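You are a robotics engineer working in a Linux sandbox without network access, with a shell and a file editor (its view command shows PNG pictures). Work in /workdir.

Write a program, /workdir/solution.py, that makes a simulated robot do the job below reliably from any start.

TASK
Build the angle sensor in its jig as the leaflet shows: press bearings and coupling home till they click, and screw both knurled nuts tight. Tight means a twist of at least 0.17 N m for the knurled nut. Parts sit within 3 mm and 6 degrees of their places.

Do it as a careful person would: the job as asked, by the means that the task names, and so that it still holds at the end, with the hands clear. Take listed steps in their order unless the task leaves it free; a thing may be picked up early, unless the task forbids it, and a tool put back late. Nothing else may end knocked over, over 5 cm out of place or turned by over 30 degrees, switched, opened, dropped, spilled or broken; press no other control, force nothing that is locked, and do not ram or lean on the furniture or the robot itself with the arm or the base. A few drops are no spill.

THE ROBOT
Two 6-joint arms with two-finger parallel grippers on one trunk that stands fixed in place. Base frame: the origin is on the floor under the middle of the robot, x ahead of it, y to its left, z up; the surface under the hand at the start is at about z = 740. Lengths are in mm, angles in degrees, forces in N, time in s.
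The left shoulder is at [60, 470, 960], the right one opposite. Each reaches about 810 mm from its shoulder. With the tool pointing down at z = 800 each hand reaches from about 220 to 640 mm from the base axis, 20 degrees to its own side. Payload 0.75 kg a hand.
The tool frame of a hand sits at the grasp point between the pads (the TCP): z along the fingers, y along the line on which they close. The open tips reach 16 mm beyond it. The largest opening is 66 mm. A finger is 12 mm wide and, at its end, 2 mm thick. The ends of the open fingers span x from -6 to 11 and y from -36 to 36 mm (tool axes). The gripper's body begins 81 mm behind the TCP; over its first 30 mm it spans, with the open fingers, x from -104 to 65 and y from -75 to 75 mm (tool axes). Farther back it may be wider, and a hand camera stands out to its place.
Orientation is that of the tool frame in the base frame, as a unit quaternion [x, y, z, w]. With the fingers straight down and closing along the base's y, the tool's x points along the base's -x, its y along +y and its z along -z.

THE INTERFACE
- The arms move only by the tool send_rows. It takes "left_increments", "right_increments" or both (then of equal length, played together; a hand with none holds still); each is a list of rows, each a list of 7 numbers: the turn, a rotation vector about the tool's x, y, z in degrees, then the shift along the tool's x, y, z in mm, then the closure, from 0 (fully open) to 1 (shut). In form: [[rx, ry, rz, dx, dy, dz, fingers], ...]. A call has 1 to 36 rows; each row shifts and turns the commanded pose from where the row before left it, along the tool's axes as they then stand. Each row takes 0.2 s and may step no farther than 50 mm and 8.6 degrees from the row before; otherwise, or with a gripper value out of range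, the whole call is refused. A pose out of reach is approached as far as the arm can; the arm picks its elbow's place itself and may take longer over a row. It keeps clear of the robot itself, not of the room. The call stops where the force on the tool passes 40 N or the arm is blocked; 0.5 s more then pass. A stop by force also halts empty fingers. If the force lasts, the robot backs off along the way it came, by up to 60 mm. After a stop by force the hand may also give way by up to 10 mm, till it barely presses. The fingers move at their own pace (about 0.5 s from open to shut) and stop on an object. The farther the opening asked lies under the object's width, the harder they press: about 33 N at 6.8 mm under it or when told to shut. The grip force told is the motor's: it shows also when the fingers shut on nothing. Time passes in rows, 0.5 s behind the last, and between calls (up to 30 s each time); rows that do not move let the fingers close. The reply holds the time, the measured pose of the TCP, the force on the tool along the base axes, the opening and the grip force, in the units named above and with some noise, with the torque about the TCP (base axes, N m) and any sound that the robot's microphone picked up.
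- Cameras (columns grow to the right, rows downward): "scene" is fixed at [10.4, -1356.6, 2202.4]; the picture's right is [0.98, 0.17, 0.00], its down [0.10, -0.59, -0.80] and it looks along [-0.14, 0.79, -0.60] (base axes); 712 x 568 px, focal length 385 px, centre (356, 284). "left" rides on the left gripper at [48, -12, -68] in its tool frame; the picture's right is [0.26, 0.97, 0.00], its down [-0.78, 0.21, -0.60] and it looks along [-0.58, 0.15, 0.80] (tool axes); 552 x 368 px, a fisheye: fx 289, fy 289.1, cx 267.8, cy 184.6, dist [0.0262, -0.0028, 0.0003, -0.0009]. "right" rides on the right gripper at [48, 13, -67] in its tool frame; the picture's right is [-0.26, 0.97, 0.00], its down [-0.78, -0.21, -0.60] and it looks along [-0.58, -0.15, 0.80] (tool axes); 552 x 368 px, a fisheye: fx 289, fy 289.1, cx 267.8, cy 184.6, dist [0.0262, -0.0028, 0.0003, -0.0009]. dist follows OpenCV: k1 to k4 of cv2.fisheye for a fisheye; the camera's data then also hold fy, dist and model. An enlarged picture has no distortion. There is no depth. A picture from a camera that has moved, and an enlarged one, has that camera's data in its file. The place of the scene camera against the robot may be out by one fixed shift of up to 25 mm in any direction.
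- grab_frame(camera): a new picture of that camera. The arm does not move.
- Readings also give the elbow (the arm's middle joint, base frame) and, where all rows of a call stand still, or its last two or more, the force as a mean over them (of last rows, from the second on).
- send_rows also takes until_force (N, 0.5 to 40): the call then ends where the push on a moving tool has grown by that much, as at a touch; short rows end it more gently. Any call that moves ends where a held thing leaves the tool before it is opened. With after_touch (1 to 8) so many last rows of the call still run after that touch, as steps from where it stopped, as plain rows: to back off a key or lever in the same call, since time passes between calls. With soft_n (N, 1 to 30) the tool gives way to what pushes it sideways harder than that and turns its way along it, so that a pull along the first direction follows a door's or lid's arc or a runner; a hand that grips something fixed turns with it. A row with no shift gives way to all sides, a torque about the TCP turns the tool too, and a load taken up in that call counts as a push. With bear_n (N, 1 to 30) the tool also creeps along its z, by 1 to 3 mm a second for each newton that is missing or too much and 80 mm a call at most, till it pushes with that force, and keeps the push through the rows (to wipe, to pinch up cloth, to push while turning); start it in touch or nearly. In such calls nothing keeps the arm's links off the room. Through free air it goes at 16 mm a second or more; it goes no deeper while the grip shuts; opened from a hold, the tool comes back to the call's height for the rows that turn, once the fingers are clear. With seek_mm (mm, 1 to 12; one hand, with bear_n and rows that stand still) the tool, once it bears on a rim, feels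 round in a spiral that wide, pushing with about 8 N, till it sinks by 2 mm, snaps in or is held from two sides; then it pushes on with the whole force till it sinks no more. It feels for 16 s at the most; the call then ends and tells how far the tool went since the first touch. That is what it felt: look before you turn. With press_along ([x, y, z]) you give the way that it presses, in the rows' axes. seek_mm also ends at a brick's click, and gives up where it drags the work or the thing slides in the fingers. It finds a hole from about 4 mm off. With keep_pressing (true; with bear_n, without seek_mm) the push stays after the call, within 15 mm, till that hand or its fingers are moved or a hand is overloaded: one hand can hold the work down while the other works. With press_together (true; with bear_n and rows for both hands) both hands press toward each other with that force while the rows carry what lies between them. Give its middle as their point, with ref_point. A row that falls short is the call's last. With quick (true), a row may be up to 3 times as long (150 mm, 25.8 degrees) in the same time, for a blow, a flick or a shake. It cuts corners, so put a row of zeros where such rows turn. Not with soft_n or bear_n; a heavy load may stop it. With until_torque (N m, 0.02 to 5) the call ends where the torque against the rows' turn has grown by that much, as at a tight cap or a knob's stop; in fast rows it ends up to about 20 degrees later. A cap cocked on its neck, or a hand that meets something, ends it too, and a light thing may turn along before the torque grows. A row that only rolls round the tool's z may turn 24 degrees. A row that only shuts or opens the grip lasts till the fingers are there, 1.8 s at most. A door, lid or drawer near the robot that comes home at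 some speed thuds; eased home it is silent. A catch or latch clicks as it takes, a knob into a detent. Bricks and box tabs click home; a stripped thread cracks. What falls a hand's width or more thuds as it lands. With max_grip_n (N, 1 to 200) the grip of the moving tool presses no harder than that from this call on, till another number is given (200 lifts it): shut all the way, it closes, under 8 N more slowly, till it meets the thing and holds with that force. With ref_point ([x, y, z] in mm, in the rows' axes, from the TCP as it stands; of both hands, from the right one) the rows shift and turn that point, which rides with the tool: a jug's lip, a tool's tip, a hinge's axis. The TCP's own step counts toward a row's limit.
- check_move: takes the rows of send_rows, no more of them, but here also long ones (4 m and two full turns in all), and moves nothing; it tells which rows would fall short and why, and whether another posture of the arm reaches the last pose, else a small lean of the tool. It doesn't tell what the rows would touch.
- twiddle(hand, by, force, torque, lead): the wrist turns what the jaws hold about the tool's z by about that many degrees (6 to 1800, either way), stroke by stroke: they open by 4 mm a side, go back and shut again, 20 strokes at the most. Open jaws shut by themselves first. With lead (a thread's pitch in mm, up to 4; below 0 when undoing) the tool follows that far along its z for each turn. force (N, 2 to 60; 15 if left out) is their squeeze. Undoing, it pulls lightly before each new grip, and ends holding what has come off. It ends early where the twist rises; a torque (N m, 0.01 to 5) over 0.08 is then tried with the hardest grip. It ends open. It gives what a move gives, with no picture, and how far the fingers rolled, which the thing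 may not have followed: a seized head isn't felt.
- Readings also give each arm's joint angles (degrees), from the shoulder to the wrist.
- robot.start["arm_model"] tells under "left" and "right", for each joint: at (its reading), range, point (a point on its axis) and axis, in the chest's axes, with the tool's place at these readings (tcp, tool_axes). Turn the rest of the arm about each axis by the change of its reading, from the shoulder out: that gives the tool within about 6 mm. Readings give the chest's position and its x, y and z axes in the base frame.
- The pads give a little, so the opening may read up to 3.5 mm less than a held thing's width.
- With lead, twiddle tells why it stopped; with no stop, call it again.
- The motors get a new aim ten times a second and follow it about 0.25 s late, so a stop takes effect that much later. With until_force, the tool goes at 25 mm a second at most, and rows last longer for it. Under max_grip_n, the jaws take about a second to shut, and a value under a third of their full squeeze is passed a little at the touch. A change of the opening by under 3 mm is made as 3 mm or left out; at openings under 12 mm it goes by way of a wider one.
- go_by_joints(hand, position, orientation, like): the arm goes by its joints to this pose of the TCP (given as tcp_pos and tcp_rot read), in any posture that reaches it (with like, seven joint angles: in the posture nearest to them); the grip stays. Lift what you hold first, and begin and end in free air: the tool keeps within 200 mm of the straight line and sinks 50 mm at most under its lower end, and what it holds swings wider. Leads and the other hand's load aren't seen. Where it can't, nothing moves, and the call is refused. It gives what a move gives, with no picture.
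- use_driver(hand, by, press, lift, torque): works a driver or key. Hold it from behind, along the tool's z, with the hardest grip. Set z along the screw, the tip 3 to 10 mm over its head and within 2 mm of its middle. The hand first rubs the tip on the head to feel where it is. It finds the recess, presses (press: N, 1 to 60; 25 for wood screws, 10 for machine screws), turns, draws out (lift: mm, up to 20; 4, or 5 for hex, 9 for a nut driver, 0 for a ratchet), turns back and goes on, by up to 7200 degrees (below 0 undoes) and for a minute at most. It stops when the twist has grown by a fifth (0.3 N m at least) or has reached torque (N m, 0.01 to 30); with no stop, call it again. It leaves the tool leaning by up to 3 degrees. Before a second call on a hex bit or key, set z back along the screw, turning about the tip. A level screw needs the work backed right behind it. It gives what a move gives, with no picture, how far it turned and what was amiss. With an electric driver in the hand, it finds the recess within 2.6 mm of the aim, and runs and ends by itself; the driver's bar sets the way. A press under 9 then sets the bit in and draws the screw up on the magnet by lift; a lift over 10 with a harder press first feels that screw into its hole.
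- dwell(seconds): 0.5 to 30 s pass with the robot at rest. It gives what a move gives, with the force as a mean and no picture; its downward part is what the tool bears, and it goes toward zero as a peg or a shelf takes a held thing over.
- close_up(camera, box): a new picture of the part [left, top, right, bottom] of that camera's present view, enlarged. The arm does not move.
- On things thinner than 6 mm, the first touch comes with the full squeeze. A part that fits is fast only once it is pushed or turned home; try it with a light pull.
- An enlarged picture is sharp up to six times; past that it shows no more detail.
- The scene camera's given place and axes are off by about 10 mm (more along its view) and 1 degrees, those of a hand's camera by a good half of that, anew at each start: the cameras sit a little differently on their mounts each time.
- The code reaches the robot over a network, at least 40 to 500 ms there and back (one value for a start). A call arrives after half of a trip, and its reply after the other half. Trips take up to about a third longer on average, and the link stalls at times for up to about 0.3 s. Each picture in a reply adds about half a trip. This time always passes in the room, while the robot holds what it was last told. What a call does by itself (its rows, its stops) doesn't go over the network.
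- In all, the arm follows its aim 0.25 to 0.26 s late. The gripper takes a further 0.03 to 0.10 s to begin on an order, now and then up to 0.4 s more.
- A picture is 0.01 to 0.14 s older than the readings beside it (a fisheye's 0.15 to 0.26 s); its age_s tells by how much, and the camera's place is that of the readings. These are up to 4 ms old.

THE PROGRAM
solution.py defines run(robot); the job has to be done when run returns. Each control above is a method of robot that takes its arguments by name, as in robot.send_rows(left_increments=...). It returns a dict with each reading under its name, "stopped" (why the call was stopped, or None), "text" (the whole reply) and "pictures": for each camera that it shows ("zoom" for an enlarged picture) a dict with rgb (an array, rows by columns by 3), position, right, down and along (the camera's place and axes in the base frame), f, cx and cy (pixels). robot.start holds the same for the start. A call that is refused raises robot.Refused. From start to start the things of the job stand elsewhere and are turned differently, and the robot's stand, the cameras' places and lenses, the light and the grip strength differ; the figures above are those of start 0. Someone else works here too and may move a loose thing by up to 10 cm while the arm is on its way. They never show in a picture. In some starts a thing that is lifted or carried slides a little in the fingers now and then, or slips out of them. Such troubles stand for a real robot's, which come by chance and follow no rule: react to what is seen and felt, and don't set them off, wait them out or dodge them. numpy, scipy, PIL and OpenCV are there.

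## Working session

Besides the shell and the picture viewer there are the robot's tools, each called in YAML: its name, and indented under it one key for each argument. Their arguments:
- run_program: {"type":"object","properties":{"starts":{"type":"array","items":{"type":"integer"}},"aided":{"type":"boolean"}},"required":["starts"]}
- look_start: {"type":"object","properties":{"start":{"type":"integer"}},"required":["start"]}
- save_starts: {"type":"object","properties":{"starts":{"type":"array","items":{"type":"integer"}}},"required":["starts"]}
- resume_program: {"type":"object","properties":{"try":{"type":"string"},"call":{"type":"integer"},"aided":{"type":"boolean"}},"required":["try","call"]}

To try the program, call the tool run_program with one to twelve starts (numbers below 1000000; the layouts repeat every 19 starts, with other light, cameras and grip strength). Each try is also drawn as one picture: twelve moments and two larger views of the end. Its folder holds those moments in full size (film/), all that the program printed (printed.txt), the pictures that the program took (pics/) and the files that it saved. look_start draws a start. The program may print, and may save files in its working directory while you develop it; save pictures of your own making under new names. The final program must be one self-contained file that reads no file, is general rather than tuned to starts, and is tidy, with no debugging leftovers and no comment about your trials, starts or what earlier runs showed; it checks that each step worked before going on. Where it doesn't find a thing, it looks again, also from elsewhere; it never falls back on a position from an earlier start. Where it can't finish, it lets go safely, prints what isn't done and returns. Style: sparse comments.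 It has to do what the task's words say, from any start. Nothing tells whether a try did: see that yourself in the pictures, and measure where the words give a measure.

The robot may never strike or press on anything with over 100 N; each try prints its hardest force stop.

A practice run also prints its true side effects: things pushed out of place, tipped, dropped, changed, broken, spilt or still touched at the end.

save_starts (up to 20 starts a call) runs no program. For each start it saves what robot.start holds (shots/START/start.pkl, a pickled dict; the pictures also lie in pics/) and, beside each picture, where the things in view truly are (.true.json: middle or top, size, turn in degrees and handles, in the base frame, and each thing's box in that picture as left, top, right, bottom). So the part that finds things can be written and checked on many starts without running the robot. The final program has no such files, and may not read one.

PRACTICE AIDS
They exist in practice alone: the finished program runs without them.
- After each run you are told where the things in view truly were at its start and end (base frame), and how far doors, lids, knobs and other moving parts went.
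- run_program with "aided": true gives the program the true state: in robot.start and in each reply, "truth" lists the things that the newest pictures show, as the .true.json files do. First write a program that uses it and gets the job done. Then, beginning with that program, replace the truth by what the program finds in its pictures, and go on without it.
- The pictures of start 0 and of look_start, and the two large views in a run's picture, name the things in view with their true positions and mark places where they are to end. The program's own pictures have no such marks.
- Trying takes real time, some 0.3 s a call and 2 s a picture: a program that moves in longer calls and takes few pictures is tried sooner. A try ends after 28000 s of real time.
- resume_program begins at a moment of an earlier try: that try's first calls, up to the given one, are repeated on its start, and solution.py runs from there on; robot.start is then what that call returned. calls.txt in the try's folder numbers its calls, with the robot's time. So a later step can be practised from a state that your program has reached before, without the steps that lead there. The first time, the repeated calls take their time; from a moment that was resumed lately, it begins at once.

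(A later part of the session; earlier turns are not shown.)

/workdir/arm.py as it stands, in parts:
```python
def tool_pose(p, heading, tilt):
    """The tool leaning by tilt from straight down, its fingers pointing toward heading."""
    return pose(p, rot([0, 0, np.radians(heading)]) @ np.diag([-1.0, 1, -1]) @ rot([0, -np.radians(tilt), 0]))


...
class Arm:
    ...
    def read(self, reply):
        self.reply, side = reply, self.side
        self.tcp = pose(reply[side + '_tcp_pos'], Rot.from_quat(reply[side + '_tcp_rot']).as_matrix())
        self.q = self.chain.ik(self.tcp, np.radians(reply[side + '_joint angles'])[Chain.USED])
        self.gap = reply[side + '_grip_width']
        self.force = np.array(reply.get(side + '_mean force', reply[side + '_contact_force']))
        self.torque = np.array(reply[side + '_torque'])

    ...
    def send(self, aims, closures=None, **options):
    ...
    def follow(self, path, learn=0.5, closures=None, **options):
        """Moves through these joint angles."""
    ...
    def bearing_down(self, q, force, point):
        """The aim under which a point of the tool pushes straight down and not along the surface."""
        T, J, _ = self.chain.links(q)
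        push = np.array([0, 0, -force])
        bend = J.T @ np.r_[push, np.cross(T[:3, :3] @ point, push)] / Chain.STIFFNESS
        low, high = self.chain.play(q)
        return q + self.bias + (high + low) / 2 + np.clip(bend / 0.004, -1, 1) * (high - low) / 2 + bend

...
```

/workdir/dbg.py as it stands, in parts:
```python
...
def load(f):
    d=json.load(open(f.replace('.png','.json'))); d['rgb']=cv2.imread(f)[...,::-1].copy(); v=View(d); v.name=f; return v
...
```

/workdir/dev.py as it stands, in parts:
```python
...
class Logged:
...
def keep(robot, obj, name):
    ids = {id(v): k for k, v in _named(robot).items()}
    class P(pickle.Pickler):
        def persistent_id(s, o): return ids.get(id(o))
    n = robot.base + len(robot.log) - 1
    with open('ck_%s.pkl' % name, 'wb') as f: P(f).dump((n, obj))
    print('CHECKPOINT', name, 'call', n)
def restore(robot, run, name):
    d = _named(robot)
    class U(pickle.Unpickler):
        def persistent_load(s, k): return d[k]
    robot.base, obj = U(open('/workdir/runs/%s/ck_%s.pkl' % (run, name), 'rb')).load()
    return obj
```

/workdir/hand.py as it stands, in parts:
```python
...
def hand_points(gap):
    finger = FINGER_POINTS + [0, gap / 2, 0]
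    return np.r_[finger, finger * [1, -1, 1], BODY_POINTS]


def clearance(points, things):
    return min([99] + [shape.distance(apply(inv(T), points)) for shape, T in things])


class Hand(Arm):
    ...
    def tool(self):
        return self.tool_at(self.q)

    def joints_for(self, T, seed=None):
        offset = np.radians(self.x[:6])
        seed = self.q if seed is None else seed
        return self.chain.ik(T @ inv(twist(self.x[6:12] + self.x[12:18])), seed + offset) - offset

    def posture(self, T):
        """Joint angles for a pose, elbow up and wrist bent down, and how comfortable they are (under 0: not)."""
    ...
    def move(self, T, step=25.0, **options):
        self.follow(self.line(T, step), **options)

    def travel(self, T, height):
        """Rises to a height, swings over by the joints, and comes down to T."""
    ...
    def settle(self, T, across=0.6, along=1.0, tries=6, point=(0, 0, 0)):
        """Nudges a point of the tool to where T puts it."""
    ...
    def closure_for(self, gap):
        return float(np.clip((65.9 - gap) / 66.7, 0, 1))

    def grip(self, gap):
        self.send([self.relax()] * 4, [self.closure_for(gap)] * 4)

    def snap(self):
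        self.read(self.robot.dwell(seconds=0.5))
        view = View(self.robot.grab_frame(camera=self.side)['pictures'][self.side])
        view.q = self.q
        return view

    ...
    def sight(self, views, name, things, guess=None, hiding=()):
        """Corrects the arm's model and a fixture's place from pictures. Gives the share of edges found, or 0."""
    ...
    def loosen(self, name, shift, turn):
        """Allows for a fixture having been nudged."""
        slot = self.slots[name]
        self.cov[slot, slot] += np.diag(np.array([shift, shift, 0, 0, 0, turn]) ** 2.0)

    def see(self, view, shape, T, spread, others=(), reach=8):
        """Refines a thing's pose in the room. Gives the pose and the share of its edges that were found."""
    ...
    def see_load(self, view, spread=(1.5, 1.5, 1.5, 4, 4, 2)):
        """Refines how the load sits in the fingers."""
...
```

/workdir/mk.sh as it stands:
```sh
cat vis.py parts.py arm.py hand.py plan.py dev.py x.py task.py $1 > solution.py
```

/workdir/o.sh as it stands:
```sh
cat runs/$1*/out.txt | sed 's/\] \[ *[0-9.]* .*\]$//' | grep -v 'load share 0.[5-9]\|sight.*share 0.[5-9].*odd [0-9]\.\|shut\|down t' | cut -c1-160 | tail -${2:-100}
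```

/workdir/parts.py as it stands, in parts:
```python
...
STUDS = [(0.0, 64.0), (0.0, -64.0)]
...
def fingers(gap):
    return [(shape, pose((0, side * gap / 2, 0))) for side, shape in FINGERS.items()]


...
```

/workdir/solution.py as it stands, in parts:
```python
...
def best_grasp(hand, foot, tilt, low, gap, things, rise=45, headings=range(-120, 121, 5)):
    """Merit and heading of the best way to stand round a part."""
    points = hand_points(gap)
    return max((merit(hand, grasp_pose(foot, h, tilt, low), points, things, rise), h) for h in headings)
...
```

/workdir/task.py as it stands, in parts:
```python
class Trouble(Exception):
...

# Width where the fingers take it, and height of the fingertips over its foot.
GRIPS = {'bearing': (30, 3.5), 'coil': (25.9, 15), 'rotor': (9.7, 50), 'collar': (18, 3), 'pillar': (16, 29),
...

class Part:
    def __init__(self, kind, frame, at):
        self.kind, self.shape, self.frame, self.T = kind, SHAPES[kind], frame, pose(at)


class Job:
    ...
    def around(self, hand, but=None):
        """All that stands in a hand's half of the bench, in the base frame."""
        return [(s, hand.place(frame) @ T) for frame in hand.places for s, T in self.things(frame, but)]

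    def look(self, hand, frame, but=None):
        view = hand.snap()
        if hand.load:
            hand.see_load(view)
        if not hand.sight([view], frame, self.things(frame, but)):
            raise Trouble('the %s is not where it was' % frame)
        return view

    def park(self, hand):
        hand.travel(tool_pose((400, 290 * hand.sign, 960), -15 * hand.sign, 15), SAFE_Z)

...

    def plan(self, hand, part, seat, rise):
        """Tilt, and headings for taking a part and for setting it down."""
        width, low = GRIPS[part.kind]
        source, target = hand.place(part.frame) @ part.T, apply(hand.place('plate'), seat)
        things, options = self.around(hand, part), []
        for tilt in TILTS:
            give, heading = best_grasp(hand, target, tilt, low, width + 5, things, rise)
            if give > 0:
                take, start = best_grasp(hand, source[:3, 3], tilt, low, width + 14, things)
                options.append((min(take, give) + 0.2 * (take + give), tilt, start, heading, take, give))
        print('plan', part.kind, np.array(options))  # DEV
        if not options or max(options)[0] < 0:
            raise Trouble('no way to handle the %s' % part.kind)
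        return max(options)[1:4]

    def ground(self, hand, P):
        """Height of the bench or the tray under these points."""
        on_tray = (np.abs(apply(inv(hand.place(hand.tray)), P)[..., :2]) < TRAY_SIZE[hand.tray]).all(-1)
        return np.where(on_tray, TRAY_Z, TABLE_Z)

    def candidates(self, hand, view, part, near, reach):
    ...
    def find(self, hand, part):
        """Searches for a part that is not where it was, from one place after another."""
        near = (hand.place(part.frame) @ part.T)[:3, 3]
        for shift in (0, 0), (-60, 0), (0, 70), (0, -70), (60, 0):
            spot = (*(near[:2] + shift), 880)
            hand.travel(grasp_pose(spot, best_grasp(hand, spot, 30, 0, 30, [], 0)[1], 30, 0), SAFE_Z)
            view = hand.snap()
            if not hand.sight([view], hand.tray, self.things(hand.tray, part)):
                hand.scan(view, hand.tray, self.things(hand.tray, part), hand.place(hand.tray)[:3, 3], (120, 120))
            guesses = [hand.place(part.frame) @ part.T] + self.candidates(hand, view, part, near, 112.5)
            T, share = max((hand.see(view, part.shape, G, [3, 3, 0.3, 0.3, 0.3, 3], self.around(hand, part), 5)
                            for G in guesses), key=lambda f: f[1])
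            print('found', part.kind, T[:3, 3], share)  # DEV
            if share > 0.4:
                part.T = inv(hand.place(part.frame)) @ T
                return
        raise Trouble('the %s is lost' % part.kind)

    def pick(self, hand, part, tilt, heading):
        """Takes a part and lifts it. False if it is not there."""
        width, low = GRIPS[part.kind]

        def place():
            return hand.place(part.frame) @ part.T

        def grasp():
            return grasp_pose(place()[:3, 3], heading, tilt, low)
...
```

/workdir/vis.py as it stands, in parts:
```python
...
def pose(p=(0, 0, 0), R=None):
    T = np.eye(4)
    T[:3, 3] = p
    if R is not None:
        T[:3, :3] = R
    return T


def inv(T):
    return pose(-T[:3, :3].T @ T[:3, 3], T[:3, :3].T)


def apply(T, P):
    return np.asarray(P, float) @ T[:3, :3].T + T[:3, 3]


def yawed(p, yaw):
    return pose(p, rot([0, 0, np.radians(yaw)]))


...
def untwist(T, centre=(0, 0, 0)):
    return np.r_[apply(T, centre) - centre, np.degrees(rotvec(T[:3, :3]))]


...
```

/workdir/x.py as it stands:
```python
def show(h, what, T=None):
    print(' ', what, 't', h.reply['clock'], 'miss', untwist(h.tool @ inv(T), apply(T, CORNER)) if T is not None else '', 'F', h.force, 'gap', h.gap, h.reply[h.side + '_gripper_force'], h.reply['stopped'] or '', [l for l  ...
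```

View /workdir/pics/a.png

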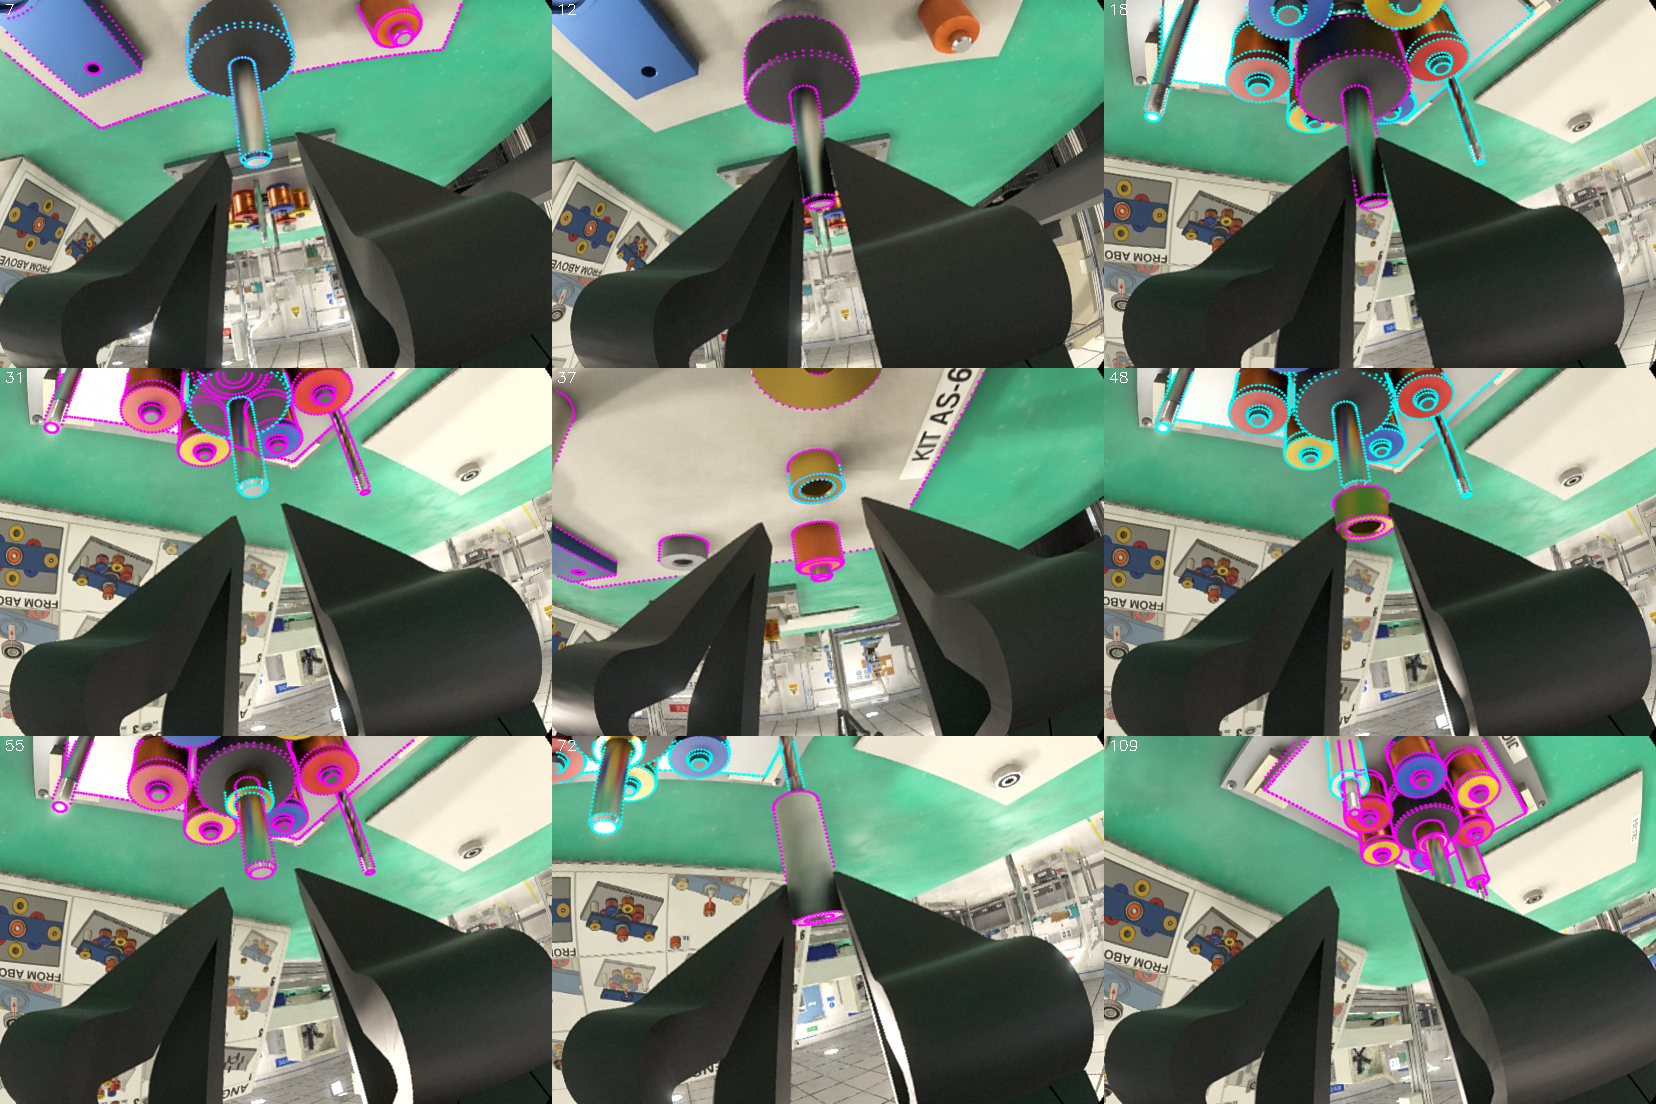

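```bash
cd /workdir; cat > plan.py <<'E'
CORNER = np.array([8.5, 0, 16])
SAFE_Z = 885.0
HEADINGS = np.arange(-180, 180, 5)


def up(height):
    return pose((0, 0, height))


def spin(angle):
    return yawed((0, 0, 0), angle)


def grasp_pose(heading, tilt, low):
    """The tool's pose round an upright part, with the fingers' lowest corner low above the part's foot."""
    T = tool_pose((0, 0, 0), 0, tilt)
    T[:3, 3] = (-1.0, 0, low) - T[:3, :3] @ CORNER
    return spin(heading) @ T


def merit(hand, T, points, things, rise):
    """How well a pose suits the arm and how much room it leaves round the hand; under 0 it won't do."""
    comfort = hand.posture(T)[1]
    if comfort > 0:
        comfort = min(comfort, hand.posture(up(rise) @ T)[1] + 4)
    if comfort <= 0:
        return comfort - 20
    room = clearance(apply(T, points), things)
    return room if room < 0 else min(room, comfort / 2, 5) + 0.3 * min(room, 8) + 0.1 * min(comfort, 25)


def merits(hand, place, tilt, low, gap, things, rise=45):
    """The merit of each heading round a part that stands at place."""
    points = hand_points(gap)
    return np.array([merit(hand, place @ grasp_pose(h, tilt, low), points, things, rise) for h in HEADINGS])
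E
python - <<'E'
s=open('task.py').read()
a=s.index('# Width where'); b=s.index('class Part')
s=s[:a]+'''# Width where the fingers take it, height of the fingertips over its foot, and play of the open fingers.
GRIPS = {'bearing': (30, 3.5, 14), 'coil': (25.9, 15, 14), 'rotor': (9.7, 50, 14), 'collar': (18, 3, 14),
         'pillar': (16, 29, 14), 'bridge': (38, 8, 7), 'nut': (25.2, 6, 14), 'coupling': (24, 9, 14)}
TILTS = (30, 35, 40, 45)


'''+s[b:]
a=s.index('    def plan('); b=s.index('    def ground(')
s=s[:a]+'''    def plan(self, hand, part, seat, rise):
        """The tool's pose on a part, and the part's pose on the plate, that leave most room at both ends."""
        width, low, play = GRIPS[part.kind]
        things, options = self.around(hand, part), []
        allowed = np.ones((len(HEADINGS),) * 2, bool)
        if part.kind == 'bridge':
            allowed = ((HEADINGS[:, None] - HEADINGS) % 180 == 0) & (np.abs(np.sin(np.radians(HEADINGS))) < 0.8)
        for tilt in TILTS:
            take = merits(hand, hand.place(part.frame) @ part.T, tilt, low, width + play, things)[:, None]
            give = merits(hand, hand.place('plate') @ pose(seat), tilt, low, width + 5, things, rise)
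            score = np.where(allowed, np.minimum(take, give) + 0.2 * (take + give), -99)
            i, k = np.unravel_index(score.argmax(), score.shape)
            options.append((score[i, k], tilt, HEADINGS[i], HEADINGS[k], take[i, 0], give[k]))
        print('plan', part.kind, np.array(max(options)))  # DEV
        score, tilt, start, end = max(options)[:4]
        if score < 0:
            raise Trouble('no way to handle the %s' % part.kind)
        return grasp_pose(start, tilt, low), yawed(seat, end - start)

'''+s[b:]
s=s.replace('''            spot = (*(near[:2] + shift), 880)
            hand.travel(grasp_pose(spot, best_grasp(hand, spot, 30, 0, 30, [], 0)[1], 30, 0), SAFE_Z)
''','''            spot = pose((*(near[:2] + shift), 880))
            hand.travel(spot @ grasp_pose(HEADINGS[merits(hand, spot, 30, 0, 30, [], 0).argmax()], 30, 0), SAFE_Z)
''')
a=s.index('    def pick(')
s=s[:a]+'''    def pick(self, hand, part, grasp):
        """Takes a part and lifts it. False if it is not there."""
        width, _, play = GRIPS[part.kind]

        def place():
            return hand.place(part.frame) @ part.T

        hand.closure = hand.closure_for(width + play)
        hand.travel(up(45) @ place() @ grasp, SAFE_Z)
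        for height in (14, 0):
            view = hand.snap()
            hand.sight([view], part.frame, self.things(part.frame))
            T, share = hand.see(view, part.shape, place(), [2, 2, 0.2, 0.1, 0.1, 2], self.around(hand, part))
            if share < 0.4:
                return False
            part.T = inv(hand.place(part.frame)) @ T
            hand.move(up(height) @ T @ grasp, 7 + height)
        hand.settle(T @ grasp, 1.3, 1.0, point=CORNER)
        show(hand, 'down', T @ grasp)  # DEV
        hand.grip(-9)
        show(hand, 'shut', T @ grasp)  # DEV
        if abs(hand.gap - width + 1.8) > 2.5:
            hand.grip(width + play)
            return False
        held = inv(hand.tool) @ T
        held[1, 3] = 0
        hand.load, part.frame = (part.shape, held), None
        hand.move(up(15) @ hand.tool, 5, learn=0)
        hand.see_load(hand.snap())
        return True

    def over(self, hand, seat, z):
        """The tool's pose that holds the load upright over its seat, with its foot at height z."""
        return hand.place('plate') @ up(z - seat[2, 3]) @ seat @ inv(hand.load[1])

    def foot(self, hand):
        return (inv(hand.place('plate')) @ hand.tool @ hand.load[1])[:3, 3]

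    def lower(self, hand, seat, z, enough):
        """Lowers the load toward height z, a little harder each time, till it is no higher than enough."""
        extra, back = 0, (hand.chain.points[1] - hand.tool[:3, 3]) * [1, 1, 0]
        for _ in range(4):
            hand.move(pose(0.35 * extra * back / np.linalg.norm(back)) @ self.over(hand, seat, z - extra), 4, learn=0)
            foot = self.foot(hand)
            print('  lower to %.1f extra %.1f' % (z, extra), foot - [*seat[:2, 3], 0], 'F', hand.force)  # DEV
            if foot[2] < enough:
                return True
            extra += min(foot[2] - z, 2)
        return False

    def enter(self, hand, seat, mouth):
        """Brings the load past a height at which it has to slip onto or into something."""
        for _ in range(6):
            hand.move(self.over(hand, seat, mouth + 5), 10)
            self.look(hand, 'plate')
            hand.settle(self.over(hand, seat, mouth + 5), 0.5, 2, point=hand.load[1][:3, 3])
            print('  hover', self.foot(hand) - [*seat[:2, 3], 0], hand.reply['clock'])  # DEV
            inside = max(mouth - 4, seat[2, 3])
            if self.lower(hand, seat, inside, inside + 1.5):
                return
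            hand.loosen('plate', 0.3, 0.2)
        raise Trouble('it would not go in')

    def fetch(self, hand, part, at, top):
        for _ in range(4):
            grasp, seat = self.plan(hand, part, at, top - at[2] + 20)
            if self.pick(hand, part, grasp):
                break
            self.find(hand, part)
        hand.travel(self.over(hand, seat, top + 20), SAFE_Z)
        self.look(hand, 'plate')
        return grasp, seat

    def mount(self, hand, part, at, *mouths):
        grasp, seat = self.fetch(hand, part, at, mouths[0])
        for mouth in mouths:
            self.enter(hand, seat, mouth)
        if self.foot(hand)[2] > at[2] + 1.2:
            self.lower(hand, seat, at[2], at[2] + 1.2)
        self.release(hand, part, seat, grasp, max(mouths[0] - at[2], 20))
        return seat @ grasp

    def release(self, hand, part, seat, grasp, rise):
        hand.grip(GRIPS[part.kind][0] + 5)
        hand.load, part.frame, part.T = None, 'plate', seat
        for each in self.left, self.right:
            each.loosen('plate', 0.5, 0.3)
        hand.move(up(rise) @ hand.place('plate') @ seat @ grasp, 6, learn=0)
        view = self.look(hand, 'plate', part)
        hand.see(view, part.shape, hand.place('plate') @ part.T, [1, 1, 2, 2, 2, 2], self.around(hand, part))
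        print('TRUTH', [(t['centre'], t['foot_top_z'], t['tilt']) for t in hand.reply.get('truth', []) if np.hypot(*(np.array(t['centre'][:2]) - (540, 0) - seat[:2, 3])) < 10])  # DEV

    def press(self, hand, at, gap):
        """Pushes with both fingertips on a face at this point of the plate till something clicks."""
        face, things = hand.place('plate') @ pose(at), self.around(hand)
        _, tilt, heading = max((m, t, h) for t in TILTS for m, h in zip(merits(hand, face, t, 2.5, gap, things, 20), HEADINGS))
        print('press', _, tilt, heading)  # DEV

        def tips(height):
            return hand.place('plate') @ pose(at) @ grasp_pose(heading, tilt, height)

        hand.grip(gap)
        hand.move(tips(22))
        hand.move(tips(5), 8)
        self.look(hand, 'plate')
        hand.settle(tips(5), 0.7, 2, point=CORNER)
        hand.move(tips(-1), 3, learn=0)
        show(hand, 'touch', tips(0))  # DEV
        for force in (6, 12, 18, 24, 29, 33):
            last, aim = hand.aim, hand.bearing_down(hand.joints_for(tips(-0.5)), force, CORNER)
            hand.send([last + (aim - last) * t for t in (0.5, 1, 1, 1)])
            show(hand, 'push %d' % force, tips(0))  # DEV
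            if 'snap' in hand.reply['text']:
                break
        hand.move(tips(15), 5, learn=0)
        hand.loosen('plate', 0.5, 0.3)
'''
open('task.py','w').write(s)
E
cat > e.py <<'E'
@logged
def run(robot):
    j = restore(robot, '026_start1', 'pillar1'); L, R, P = j.left, j.right, j.parts
    j.mount(R, P[15], (0, 0, 42), 72, 59.3); keep(robot, j, 'bridge')
    j.park(R)
    j.mount(L, P[7], (0, 0, 51), 72, 54); keep(robot, j, 'b2')
    j.press(L, (0, 0, 60), 22); P[7].T = pose((0, 0, 50)); j.park(L);  keep(robot, j, 'pressed')
E
sh mk.sh e.py
```

```text
(no output)
```

resume_program:
  try: "026_start1"
  call: 346
  aided: true

```text
start 1: the program ran to its end; ended at 564 s after 34 calls; force stops 0; side effects: none; picture: runs/027_start1/film.png
truly, at the start (base frame, mm): red coil middle [403.0, 236.0, 759.0], turned -88.0 degrees; yellow coil middle [463.0, 306.0, 759.0], turned -88.0 degrees; blue coil middle [401.0, 304.0, 759.0], turned -88.0 degrees; red coil middle [467.0, 170.0, 759.0], turned -88.0 degrees; yellow coil middle [405.0, 168.0, 759.0], turned -88.0 degrees; blue coil middle [465.0, 238.0, 759.0], turned -88.0 degrees; sensor rotor middle [519.0, -235.0, 784.0], turned -88.0 degrees; brass collar middle [451.0, -288.0, 751.0], turned -88.0 degrees; bearing bridge middle [591.0, -302.0, 752.0], turned -88.0 degrees; white pillar middle [523.0, -335.0, 767.0], turned -88.0 degrees; white pillar middle [525.0, -390.0, 767.0], turned -88.0 degrees; ball bearing middle [527.0, 280.0, 750.0], turned -88.0 degrees; knurled nut middle [453.0, -340.0, 753.0], turned -88.0 degrees; ball bearing middle [530.0, 200.0, 750.0], turned -88.0 degrees; knurled nut middle [455.0, -396.0, 753.0], turned -88.0 degrees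; shaft coupling middle [448.0, -230.0, 759.0], turned -88.0 degrees
truly, at the end (base frame, mm): red coil middle [522.0, 32.0, 773.0], turned 162.0 degrees; yellow coil middle [576.0, 1.0, 773.0], turned -38.0 degrees; blue coil middle [559.0, 31.0, 773.0], turned -78.0 degrees; red coil middle [559.0, -31.0, 773.0], turned -40.0 degrees; yellow coil middle [504.0, 0.0, 773.0], turned -128.0 degrees; blue coil middle [522.0, -30.0, 773.0], turned -178.0 degrees; sensor rotor middle [540.0, 0.0, 797.0], turned -139.0 degrees; brass collar middle [541.0, 1.0, 796.0], turned -148.0 degrees; bearing bridge middle [540.0, 0.0, 808.0], turned -90.0 degrees; white pillar middle [541.0, 65.0, 781.0], turned -9.0 degrees; white pillar middle [541.0, -64.0, 781.0], turned -121.0 degrees; ball bearing middle [527.0, 280.0, 750.0], turned -88.0 degrees; knurled nut middle [453.0, -340.0, 753.0], turned -88.0 degrees; ball bearing middle [540.0, 0.0, 765.0], turned -137.0 degrees; knurled nut middle [455.0, -396.0, 753.0], turned -88.0 degrees; shaft coupling middle [449.0, -230.0, 759.0], turned -88.0 degrees
EXC   try: main(R)
         ~~~~^^^
  File "solution.py", line 1057, in run
    j.mount(R, P[15], (0, 0, 42), 72, 59.3); keep(robot, j, 'bridge')
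    ~~~~~~~^^^^^^^^^^^^^^^^^^^^^^^^^^^^^^^^
  File "solution.py", line 1017, in mount
    self.release(hand, part, seat, grasp, max(mouths[0] - at[2], 20))
    ~~~~~~~~~~~~^^^^^^^^^^^^^^^^^^^^^^^^^^^^^^^^^^^^^^^^^^^^^^^^^^^^^
  File "solution.py", line 1026, in release
    view = self.look(hand, 'plate', part)
  File "solution.py", line 859, in look
    raise Trouble('the %s is not where it was' % frame)
<run_path>.Trouble: the plate is not where it was

calls 34 real 55 cpu 2
```

```bash
cd /workdir; cat runs/027*/out.txt | cut -c1-170
```

```text
plan bridge [11.11 35.   50.   50.    7.81  8.68]
  sight kit tray share 0.71 odd 0.9 [ 0.07 -0.05  0.21 -0.02  0.    0.12] [0.14 0.18 0.24 0.09 0.1  0.11]
  see share 0.68 [ 0.05  0.04 -0.12 -0.02  0.02 -0.04] [0.14 0.14 0.15 0.09 0.1  0.17]
  sight kit tray share 0.68 odd 3.0 [ 0.18 -0.34 -0.06 -0.03  0.05  0.19] [0.1  0.14 0.15 0.08 0.09 0.09]
  see share 0.63 [ 0.07  0.02 -0.08  0.01  0.03  0.13] [0.14 0.1  0.12 0.09 0.09 0.15]
  down t 533.7 miss [ 0.13 -0.44  0.71  0.05  0.   -0.04] F [1.6 0.2 7.3] gap 46.2 1.8  []
  shut t 535.0 miss [-0.49 -0.36  1.1   0.04  0.26  0.02] F [-0.24 -0.5   1.62] gap 36.3 32.6  []
  load share 0.66 [0.5  0.31 0.61 0.34 0.41 1.71] [0.2  0.14 0.16 0.25 0.25 0.29]
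  load share 0.65 [ 0.12 -0.03 -0.03 -0.   -0.07 -0.  ] [0.21 0.14 0.17 0.23 0.26 0.27]
  sight plate share 0.66 odd 3.3 [-0.5  -0.66  0.29 -0.1   0.13 -0.08] [0.13 0.11 0.16 0.1  0.13 0.1 ]
  load share 0.64 [-0.04  0.01  0.   -0.01  0.04  0.01] [0.21 0.14 0.17 0.25 0.26 0.28]
  sight plate share 0.64 odd 1.4 [-0.22 -0.18  0.08 -0.08  0.05  0.02] [0.11 0.09 0.13 0.08 0.12 0.09]
  hover [-0.2   0.21 78.56] 549.4
  lower to 68.0 extra 0.0 [-0.39 -0.54 68.75] F [-1.  -0.8  0.8]
  load share 0.65 [ 0.01  0.01 -0.01 -0.    0.    0.04] [0.21 0.14 0.17 0.24 0.26 0.27]
  sight plate share 0.61 odd 0.3 [-0.07 -0.08  0.   -0.03  0.01  0.02] [0.11 0.09 0.12 0.08 0.11 0.08]
  hover [-0.47 -0.05 63.49] 555.7
  lower to 55.3 extra 0.0 [-0.47 -0.64 54.28] F [0.3 1.9 0.1]
  lower to 42.0 extra 0.0 [ 0.22 -0.22 42.38] F [-2.4 -1.8 -0.3]
  sight plate share 0.19 odd 0.9 [-0.1   0.23 -0.13  0.07 -0.01 -0.07] [0.15 0.13 0.14 0.09 0.11 0.15]
Traceback (most recent call last):
  File "solution.py", line 802, in run
    try: main(R)
         ~~~~^^^
  File "solution.py", line 1057, in run
    j.mount(R, P[15], (0, 0, 42), 72, 59.3); keep(robot, j, 'bridge')
    ~~~~~~~^^^^^^^^^^^^^^^^^^^^^^^^^^^^^^^^
  File "solution.py", line 1017, in mount
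    self.release(hand, part, seat, grasp, max(mouths[0] - at[2], 20))
    ~~~~~~~~~~~~^^^^^^^^^^^^^^^^^^^^^^^^^^^^^^^^^^^^^^^^^^^^^^^^^^^^^
  File "solution.py", line 1026, in release
    view = self.look(hand, 'plate', part)
  File "solution.py", line 859, in look
    raise Trouble('the %s is not where it was' % frame)
<run_path>.Trouble: the plate is not where it was
```

```bash
cd /workdir; sed -i "s/view = self.look(hand, 'plate', part)/view = self.look(hand, 'plate')/" task.py; sh mk.sh e.py
```

```text
(no output)
```

resume_program:
  try: "026_start1"
  call: 346
  aided: true

```text
start 1: the program ran to its end; ended at 636 s after 86 calls; force stops 0; side effects: none; picture: runs/028_start1/film.png
truly, at the start (base frame, mm): red coil middle [403.0, 236.0, 759.0], turned -88.0 degrees; yellow coil middle [463.0, 306.0, 759.0], turned -88.0 degrees; blue coil middle [401.0, 304.0, 759.0], turned -88.0 degrees; red coil middle [467.0, 170.0, 759.0], turned -88.0 degrees; yellow coil middle [405.0, 168.0, 759.0], turned -88.0 degrees; blue coil middle [465.0, 238.0, 759.0], turned -88.0 degrees; sensor rotor middle [519.0, -235.0, 784.0], turned -88.0 degrees; brass collar middle [451.0, -288.0, 751.0], turned -88.0 degrees; bearing bridge middle [591.0, -302.0, 752.0], turned -88.0 degrees; white pillar middle [523.0, -335.0, 767.0], turned -88.0 degrees; white pillar middle [525.0, -390.0, 767.0], turned -88.0 degrees; ball bearing middle [527.0, 280.0, 750.0], turned -88.0 degrees; knurled nut middle [453.0, -340.0, 753.0], turned -88.0 degrees; ball bearing middle [530.0, 200.0, 750.0], turned -88.0 degrees; knurled nut middle [455.0, -396.0, 753.0], turned -88.0 degrees; shaft coupling middle [448.0, -230.0, 759.0], turned -88.0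 degrees
truly, at the end (base frame, mm): red coil middle [522.0, 32.0, 773.0], turned 162.0 degrees; blue coil middle [559.0, 31.0, 773.0], turned -78.0 degrees; red coil middle [559.0, -31.0, 773.0], turned -40.0 degrees; yellow coil middle [504.0, 0.0, 773.0], turned -128.0 degrees; blue coil middle [522.0, -30.0, 773.0], turned -178.0 degrees; sensor rotor middle [540.0, 0.0, 797.0], turned -139.0 degrees; bearing bridge middle [541.0, 0.0, 808.0], turned -90.0 degrees; white pillar middle [541.0, 65.0, 781.0], turned -9.0 degrees; white pillar middle [540.0, -63.0, 781.0], turned -121.0 degrees; ball bearing middle [541.0, 0.0, 815.0], turned -175.0 degrees; knurled nut middle [453.0, -340.0, 753.0], turned -88.0 degrees; knurled nut middle [455.0, -396.0, 753.0], turned -88.0 degrees; shaft coupling middle [449.0, -230.0, 759.0], turned -88.0 degrees; coil holder middle [461.0, 238.0, 743.0], turned -88.0 degrees; rotor parts holder middle [517.0, -305.0, 748.0], turned -88.0 degrees; stator plate middle [540.0, 0.0, 784.0], turned -90.0 degrees
calls 86 real 149 cpu 5
```

```bash
cd /workdir; sh o.sh 028
```

```text
plan bridge [11.11 35.   50.   50.    7.81  8.68]
  see share 0.66 [ 0.06  0.05 -0.13 -0.02  0.02 -0.03
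  see share 0.62 [ 0.04  0.02 -0.07  0.    0.03  0.11
  hover [-1.65 -1.22 75.24] 552.7
  lower to 68.0 extra 0.0 [ 1.12  0.21 71.59] F [-1.4 -2.3 -0.4]
  lower to 68.0 extra 2.0 [ 0.01 -0.13 67.95] F [0.9 0.8 0.2]
  hover [ 0.59 -0.17 65.36] 565.2
  lower to 55.3 extra 0.0 [ 0.02  0.58 56.58] F [ 1.2  0.2 -0.1]
  lower to 42.0 extra 0.0 [-0.08  0.26 43.28] F [0.9 1.7 0.4]
  lower to 42.0 extra 1.3 [-0.07  0.15 41.89] F [ 0.9  1.2 -0.1]
  see share 0.66 [ 0.27  0.21 -0.37  0.08 -0.23 -0.07
TRUTH [([540.0, 1.0, 797.0], [762.0, 832.0], 0), ([541.0, 1.0, 796.0], [791.0, 801.0], 0), ([540.0, 1.0, 808.0], [802.0, 814.0], 0), ([540.0, 0.0, 784.0], [748.
CHECKPOINT bridge call 389
plan bearing [ 12.47  35.    35.   -50.     9.72   8.77]
  see share 0.70 [ 0.02 -0.02 -0.02 -0.    0.    0.  
  see share 0.70 [ 0.01  0.04 -0.02 -0.   -0.    0.  
  hover [ 0.01  0.28 77.69] 609.2
  lower to 68.0 extra 0.0 [ 1.21 -1.01 68.88] F [ 0.5 -0.4  2.2]
  hover [ 0.05 -0.41 59.29] 613.1
  lower to 51.0 extra 0.0 [ 1.02 -0.26 53.2 ] F [-3.3  4.9  1. ]
  lower to 51.0 extra 2.0 [ 0.94 -0.67 51.11] F [ 1.6 -1.3  4.9]
  sight plate share 0.65 odd 10.6 [ 0.7  -0.24  0.47  0.07  0.11 -0.01
  see share 0.71 [ 0.27  0.25  0.01  0.27 -0.22 -0.  
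TRUTH [([540.0, 0.0, 797.0], [762.0, 832.0], 0), ([541.0, 0.0, 808.0], [802.0, 814.0], 0), ([541.0, 0.0, 816.0], [811.0, 820.0], 0), ([540.0, 0.0, 784.0], [748.
CHECKPOINT b2 call 422
press 8.295144445687582 35 -45
  touch t 628.0 miss [ 0.38 -0.8   0.63 -0.27 -0.19  0.15] F [ 0.5 -0.6  3.4] gap 22.6 0.1  []
  push 6 t 629.4 miss [ 0.41 -0.75 -0.07 -0.13 -0.25  0.08] F [ 2.22 -1.75  9.26] gap 22.6 0.0  []
  push 12 t 630.7 miss [-0.37 -0.2  -1.17 -0.19 -0.38  0.04] F [ 6.48 -6.89 14.79] gap 22.6 0.1  ['heard: snap']
CHECKPOINT pressed call 432
```

```bash
cd /workdir; cat > e.py <<'E'
def nut(h): return [(t['centre'], t['yaw'], t['tilt']) for t in h.reply.get('truth', []) if 'nut' in t['name'] and t['centre'][2] > 790]
@logged
def run(robot):
    j = restore(robot, '028_start1', 'pressed'); L, R, P = j.left, j.right, j.parts
    h, part, at = R, P[8], (*STUDS[1], 57)
    for tilt in (25, 30, 35, 40, 45):
        m = merits(h, h.place('plate') @ pose(at), tilt, 6, 33, j.around(h), 15); print(tilt, HEADINGS[m > 0.5])
    tilt = 40; m = merits(h, h.place(part.frame) @ part.T, tilt, 6, 39, j.around(h, part)); start = HEADINGS[m.argmax()]; grasp = grasp_pose(start, tilt, 6)
    print(j.pick(h, part, grasp)); seat = yawed(at, 90 - start)
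    h.travel(j.over(h, seat, 80), SAFE_Z); j.look(h, 'plate')
    h.move(j.over(h, seat, 64), 10); j.look(h, 'plate'); h.settle(j.over(h, seat, 64), 0.5, 2, point=h.load[1][:3, 3]); print('hover', j.foot(h))
    j.lower(h, seat, 55, 55.5); j.look(h, 'plate'); print(nut(h), j.foot(h)); robot.close_up(camera='right', box=[180, 40, 380, 240])
    keep(robot, j, 'nuton')
    z = j.foot(h)[2]
    for k in range(4):
        G = lambda a, dz: h.place('plate') @ pose((*at[:2], z + dz)) @ grasp_pose(a, tilt, 6)
        for a0, a1 in ((90, 40), (40, -10)):
            path = [h.q]
            for a in np.linspace(a0, a1, 8)[1:]: path.append(h.joints_for(G(a, -1.5), path[-1]))
            h.follow(path[1:], learn=0); show(h, 'turned', G(a1, 0)); print('   T', h.torque, nut(h))
        h.grip(33); show(h, 'open', G(-10, 0)); h.load = None
        path = [h.q]
        for a in np.linspace(-10, 90, 14)[1:]: path.append(h.joints_for(G(a, 0), path[-1]))
        h.follow(path[1:]); show(h, 'back', G(90, 0)); print('   T', h.torque, nut(h))
        v = j.look(h, 'plate'); T, share = h.see(v, part.shape, h.place('plate') @ pose((*at[:2], z)), [.5, .5, 2, 1, 1, 1], j.around(h, part)); z = (inv(h.place('plate')) @ T)[2, 3]; print('z', z)
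        h.settle(G(90, 0), 1, 1.5, point=CORNER); h.grip(-9); show(h, 'shut', G(90, 0))
    robot.close_up(camera='right', box=[180, 40, 380, 240])
E
sh mk.sh e.py
```

```text
(no output)
```

resume_program:
  try: "028_start1"
  call: 432
  aided: true

```text
start 1: the program ran to its end; ended at 728 s after 57 calls; force stops 0; side effects: rs nut1 is still touched; picture: runs/029_start1/film.png
truly, at the start (base frame, mm): red coil middle [403.0, 236.0, 759.0], turned -88.0 degrees; yellow coil middle [463.0, 306.0, 759.0], turned -88.0 degrees; blue coil middle [401.0, 304.0, 759.0], turned -88.0 degrees; red coil middle [467.0, 170.0, 759.0], turned -88.0 degrees; yellow coil middle [405.0, 168.0, 759.0], turned -88.0 degrees; blue coil middle [465.0, 238.0, 759.0], turned -88.0 degrees; sensor rotor middle [519.0, -235.0, 784.0], turned -88.0 degrees; brass collar middle [451.0, -288.0, 751.0], turned -88.0 degrees; bearing bridge middle [591.0, -302.0, 752.0], turned -88.0 degrees; white pillar middle [523.0, -335.0, 767.0], turned -88.0 degrees; white pillar middle [525.0, -390.0, 767.0], turned -88.0 degrees; ball bearing middle [527.0, 280.0, 750.0], turned -88.0 degrees; knurled nut middle [453.0, -340.0, 753.0], turned -88.0 degrees; ball bearing middle [530.0, 200.0, 750.0], turned -88.0 degrees; knurled nut middle [455.0, -396.0, 753.0], turned -88.0 degrees; shaft coupling middle [448.0, -230.0, 759.0], turned -88.0 degrees
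truly, at the end (base frame, mm): red coil middle [523.0, 32.0, 773.0], turned 162.0 degrees; yellow coil middle [576.0, 0.0, 773.0], turned -40.0 degrees; blue coil middle [559.0, 32.0, 773.0], turned -79.0 degrees; red coil middle [559.0, -30.0, 773.0], turned -38.0 degrees; yellow coil middle [505.0, 1.0, 773.0], turned -128.0 degrees; blue coil middle [522.0, -30.0, 773.0], turned -178.0 degrees; sensor rotor middle [541.0, 1.0, 797.0], turned -140.0 degrees; brass collar middle [541.0, 1.0, 796.0], turned -149.0 degrees; bearing bridge middle [541.0, 1.0, 808.0], turned -90.0 degrees; white pillar middle [541.0, 65.0, 781.0], turned -9.0 degrees; white pillar middle [540.0, -63.0, 781.0], turned -122.0 degrees; ball bearing middle [541.0, 1.0, 815.0], turned -175.0 degrees; knurled nut middle [453.0, -340.0, 753.0], turned -88.0 degrees; knurled nut middle [540.0, -64.0, 822.0], turned 35.0 degrees; shaft coupling middle [449.0, -230.0, 759.0], turned -88.0 degrees; stator plate middle [540.0, 0.0, 784.0], turned -90.0 degrees
calls 57 real 201 cpu 3
```

```bash
cd /workdir; cat runs/029*/out.txt | sed 's/\] \[ *[0-9.]* .*\]$//' | cut -c1-170
```

```text
25 [-15 -10  -5   0   5  10  15  20  25  30  35  40  45  50  55  60  65  70  75  80  85  90  95]
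30 [-20 -15 -10  -5   0   5  10  15  20  25  30  35  40  45  50  55  60  65  70  75  80  85  90  95 100]
35 [-20 -15 -10  -5   0   5  10  15  20  25  30  35  40  45  50  55  60  65  70  75  80  85  90  95 100 105]
40 [-25 -20 -15 -10  -5   0   5  10  15  20  25  30  50  55  60  65  70  75  80  85  90  95 100 105]
45 [-25 -20 -15 -10  -5   0   5  10  15  20  60  65  70  75  80  85  90  95 100 105]
  sight kit tray share 0.76 odd 1.2 [ 0.13 -0.38  0.04 -0.15 -0.07  0.02
  see share 0.62 [-0.02  0.06 -0.02  0.01 -0.    0.  
  sight kit tray share 0.75 odd 0.1 [ 0.03  0.03 -0.04 -0.02 -0.02  0.02
  see share 0.65 [-0.01 -0.1  -0.01  0.01 -0.   -0.  
  down t 649.8 miss [ 0.53 -0.14  0.53 -0.08  0.06  0.06] F [ 2.9  1.7 -2.2] gap 39.2 0.1  []
  shut t 651.2 miss [-0.35 -0.75  0.35 -0.08 -0.   -0.09] F [-1.47 -0.28  0.08] gap 23.7 32.8  []
  load share 0.56 [-0.06 -0.14  0.28  0.31  0.06 -0.  
True
  load share 0.62 [ 0.01 -0.17 -0.06 -0.22 -0.1  -0.  
  sight plate share 0.57 odd 3.3 [-0.1  -0.07 -0.02  0.12  0.1   0.54
  load share 0.62 [ 0.05 -0.07 -0.   -0.08 -0.22  0.  
  sight plate share 0.55 odd 0.5 [0.06 0.16 0.03 0.06 0.   0.03
hover [ -0.35 -64.1   62.82]
  lower to 55.0 extra 0.0 [-0.96 -0.63 55.77] F [-5.1 -4.7  3.6]
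  lower to 55.0 extra 0.8 [-0.73 -0.44 55.72] F [-1.1 -4.2  7.5]
  lower to 55.0 extra 1.5 [-0.73 -0.54 55.72] F [-0.4 -3.3  5.8]
  lower to 55.0 extra 2.2 [-0.49 -0.29 55.63] F [-2.3 -4.9  7.7]
  load share 0.65 [-0.14 -0.71 -0.14 -0.    0.5  -0.  
  sight plate share 0.55 odd 17.3 [-0.5   0.21 -0.14 -0.01 -0.01 -0.16
[([540.0, -64.0, 823.0], 78.0, 0)
CHECKPOINT nuton call 459
  turned t 678.1 miss [ 0.63 -0.66  0.18  0.31  0.15 -0.57] F [0.1 0.5 0.6] gap 23.3 32.7  []
   T [ 0.    0.24 -0.01] [([540.0, -64.0, 823.0], 26.0, 0)]
  turned t 680.5 miss [-0.06 -0.35 -0.3   0.74 -0.4  -0.43] F [-3.9 -5.1  1.9] gap 23.3 32.8  []
   T [0.02 0.15 0.09] [([540.0, -64.0, 823.0], -24.0, 0)]
  open t 681.8 miss [-0.3   0.55 -0.02  1.11 -0.43 -1.14] F [1.66 1.91 0.01] gap 33.3 0.0  []
  back t 685.6 miss [-0.03 -0.72 -1.06 -0.01 -0.01 -0.11] F [-6.6 -2.6  0.3] gap 33.3 0.0  []
   T [ 0.02 -0.05 -0.03] [([540.0, -64.0, 823.0], -24.0, 0)]
  sight plate share 0.51 odd 5.7 [ 0.3  -0.06 -0.14 -0.03 -0.1  -0.1 
  see share 0.69 [ 0.43 -0.05 -0.12  0.18  0.12 -0.  
z 55.521601280474556
  shut t 688.4 miss [ 0.2  -0.77 -0.71  0.05  0.    0.22] F [0.1  1.07 0.16] gap 23.7 33.0  []
  turned t 690.8 miss [ 0.19 -1.   -0.6   0.39  0.5  -0.83] F [3.8 2.1 0.4] gap 23.7 33.0  []
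   T [0.01 0.2  0.  ] [([540.0, -64.0, 822.0], -73.0, 0)]
  turned t 693.2 miss [-0.39  0.09 -1.06  0.61 -0.41 -0.76] F [-2.8 -6.   0. ] gap 23.7 33.3  []
   T [ 0.08 -0.02  0.13] [([540.0, -64.0, 822.0], -122.0, 0)]
  open t 694.6 miss [-0.72  0.45 -0.98  1.16 -0.36 -1.29] F [ 1.4   1.46 -0.25] gap 33.7 0.1  []
  back t 698.4 miss [-0.75 -0.13  0.49 -0.07 -0.13 -0.1 ] F [-5.3 -2.9  0.8] gap 33.7 0.0  []
   T [ 0.01 -0.05 -0.09] [([540.0, -64.0, 822.0], -122.0, 0)]
  sight plate share 0.52 odd 1.6 [-0.05  0.12 -0.01  0.01 -0.03 -0.04
  see share 0.69 [ 0.43 -0.1  -0.27 -0.03  0.22  0.  
z 55.25321794761669
  shut t 701.0 miss [-0.28 -0.72  0.82 -0.07 -0.07  0.3 ] F [ 0.2   0.03 -0.29] gap 23.7 33.1  []
  turned t 703.4 miss [ 0.65 -0.79  0.37  0.3   0.48 -0.83] F [-0.4 -0.9  0.6] gap 23.7 32.6  []
   T [-0.03  0.26 -0.02] [([541.0, -63.0, 822.0], -173.0, 0)]
  turned t 705.8 miss [ 0.05 -0.27  0.19  0.6  -0.4  -0.97] F [-5.5 -5.8  2.7] gap 23.7 32.8  []
   T [0.1  0.   0.07] [([541.0, -63.0, 822.0], 137.0, 0)]
  open t 707.2 miss [ 0.23 -0.3   0.59  0.93 -0.47 -1.58] F [ 0.56  0.84 -0.14] gap 33.7 0.0  []
  back t 711.2 miss [ 0.95 -0.58  0.75  0.08  0.25 -0.09] F [-5.4 -2.7  0.1] gap 33.7 0.0  []
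   T [ 0.02 -0.11 -0.09] [([541.0, -64.0, 822.0], 137.0, 0)]
  sight plate share 0.52 odd 2.3 [ 0.14  0.06  0.1  -0.02 -0.02 -0.02
  see share 0.71 [ 0.35 -0.12 -0.22  0.02  0.2  -0.  
z 55.0313328795404
  shut t 715.0 miss [ 0.22 -0.54 -1.3   0.06 -0.2  -0.01] F [ 1.18  1.1  -0.03] gap 23.3 32.9  []
  turned t 717.4 miss [ 0.3  -0.68 -1.42  0.25  0.57 -0.7 ] F [-0.6 -0.4  1.9] gap 23.3 32.8  []
   T [-0.01  0.28  0.  ] [([541.0, -63.0, 822.0], 86.0, 0)]
  turned t 719.8 miss [-0.2  -0.1  -1.48  0.42 -0.4  -0.78] F [-3.5 -6.6  1.1] gap 23.3 32.9  []
   T [0.07 0.05 0.06] [([540.0, -63.0, 822.0], 35.0, 0)]
  open t 721.2 miss [ 0.11  0.04 -0.49  0.64 -0.57 -1.43] F [-1.34 -1.54 -0.24] gap 33.3 0.0  []
  back t 725.0 miss [ 0.04 -0.27  0.2   0.02 -0.02 -0.02] F [-5.9 -3.   0.2] gap 33.3 0.0  []
   T [ 0.   -0.06 -0.07] [([541.0, -64.0, 822.0], 35.0, 0)]
  sight plate share 0.52 odd 0.7 [ 0.04  0.01 -0.1  -0.01 -0.01 -0.01
  see share 0.72 [ 0.27 -0.08 -0.45 -0.11  0.2   0.  
z 54.57655400344959
  shut t 727.6 miss [ 0.18 -0.13  1.23 -0.04  0.01  0.18] F [-0.13 -0.14 -0.28] gap 23.7 32.8  []
```

```bash
cd /workdir; cat > e.py <<'E'
def nut(h): return [(t['centre'], t['yaw'], t['tilt']) for t in h.reply.get('truth', []) if 'nut' in t['name'] and t['centre'][2] > 790]
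@logged
def run(robot):
    j = restore(robot, '029_start1', 'nuton'); L, R, P = j.left, j.right, j.parts
    h, part, at = R, P[8], (*STUDS[1], 57); tilt = 35; z = 55.6
    G = lambda a, dz: h.place('plate') @ pose((*at[:2], z + dz)) @ grasp_pose(a, tilt, 7)
    def sweep(a0, a1, dz, **kw):
        path = [h.q]
        for a in np.linspace(a0, a1, int(abs(a1 - a0) / 7.5) + 2)[1:]: path.append(h.joints_for(G(a, dz), path[-1]))
        h.follow(path[1:], **kw)
    h.grip(33); h.load = None; h.move(G(100, 0))
    for k in range(16):
        h.grip(-9); sweep(100, -15, -1, learn=0); print(k, 'T', h.torque, h.force, untwist(h.tool @ inv(G(-15, 0)), apply(G(-15, 0), CORNER)), nut(h), h.reply['clock'])
        h.grip(33); z -= 115 / 360; sweep(-15, 100, 0)
        if k % 3 == 0:
            v = j.look(h, 'plate'); T, share = h.see(v, part.shape, h.place('plate') @ pose((*at[:2], z)), [.5, .5, 2, 1, 1, 1], j.around(h, part)); print('z', z, (inv(h.place('plate')) @ T)[2, 3])
    keep(robot, j, 'nearly')
E
sh mk.sh e.py
```

```text
(no output)
```

resume_program:
  try: "029_start1"
  call: 459
  aided: true

```text
start 1: the program ran to its end; ended at 867 s after 78 calls; force stops 0; side effects: none; picture: runs/030_start1/film.png
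truly, at the start (base frame, mm): red coil middle [403.0, 236.0, 759.0], turned -88.0 degrees; yellow coil middle [463.0, 306.0, 759.0], turned -88.0 degrees; blue coil middle [401.0, 304.0, 759.0], turned -88.0 degrees; red coil middle [467.0, 170.0, 759.0], turned -88.0 degrees; yellow coil middle [405.0, 168.0, 759.0], turned -88.0 degrees; blue coil middle [465.0, 238.0, 759.0], turned -88.0 degrees; sensor rotor middle [519.0, -235.0, 784.0], turned -88.0 degrees; brass collar middle [451.0, -288.0, 751.0], turned -88.0 degrees; bearing bridge middle [591.0, -302.0, 752.0], turned -88.0 degrees; white pillar middle [523.0, -335.0, 767.0], turned -88.0 degrees; white pillar middle [525.0, -390.0, 767.0], turned -88.0 degrees; ball bearing middle [527.0, 280.0, 750.0], turned -88.0 degrees; knurled nut middle [453.0, -340.0, 753.0], turned -88.0 degrees; ball bearing middle [530.0, 200.0, 750.0], turned -88.0 degrees; knurled nut middle [455.0, -396.0, 753.0], turned -88.0 degrees; shaft coupling middle [448.0, -230.0, 759.0], turned -88.0 degrees
truly, at the end (base frame, mm): red coil middle [523.0, 31.0, 773.0], turned 164.0 degrees; yellow coil middle [576.0, 0.0, 773.0], turned -40.0 degrees; red coil middle [558.0, -31.0, 773.0], turned -35.0 degrees; yellow coil middle [505.0, 0.0, 773.0], turned -117.0 degrees; blue coil middle [522.0, -31.0, 773.0], turned -180.0 degrees; sensor rotor middle [541.0, 0.0, 797.0], turned -127.0 degrees; bearing bridge middle [540.0, 0.0, 808.0], turned -90.0 degrees; white pillar middle [541.0, 64.0, 781.0], turned -8.0 degrees; white pillar middle [541.0, -64.0, 781.0], turned -115.0 degrees; ball bearing middle [540.0, 0.0, 815.0], turned -175.0 degrees; knurled nut middle [453.0, -340.0, 753.0], turned -88.0 degrees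; knurled nut middle [540.0, -64.0, 818.0], turned -18.0 degrees; shaft coupling middle [449.0, -230.0, 759.0], turned -88.0 degrees; stator plate middle [540.0, 0.0, 784.0], turned -90.0 degrees; coil holder middle [461.0, 238.0, 743.0], turned -88.0 degrees; rotor parts holder middle [517.0, -305.0, 748.0], turned -88.0 degrees
calls 78 real 506 cpu 2
```

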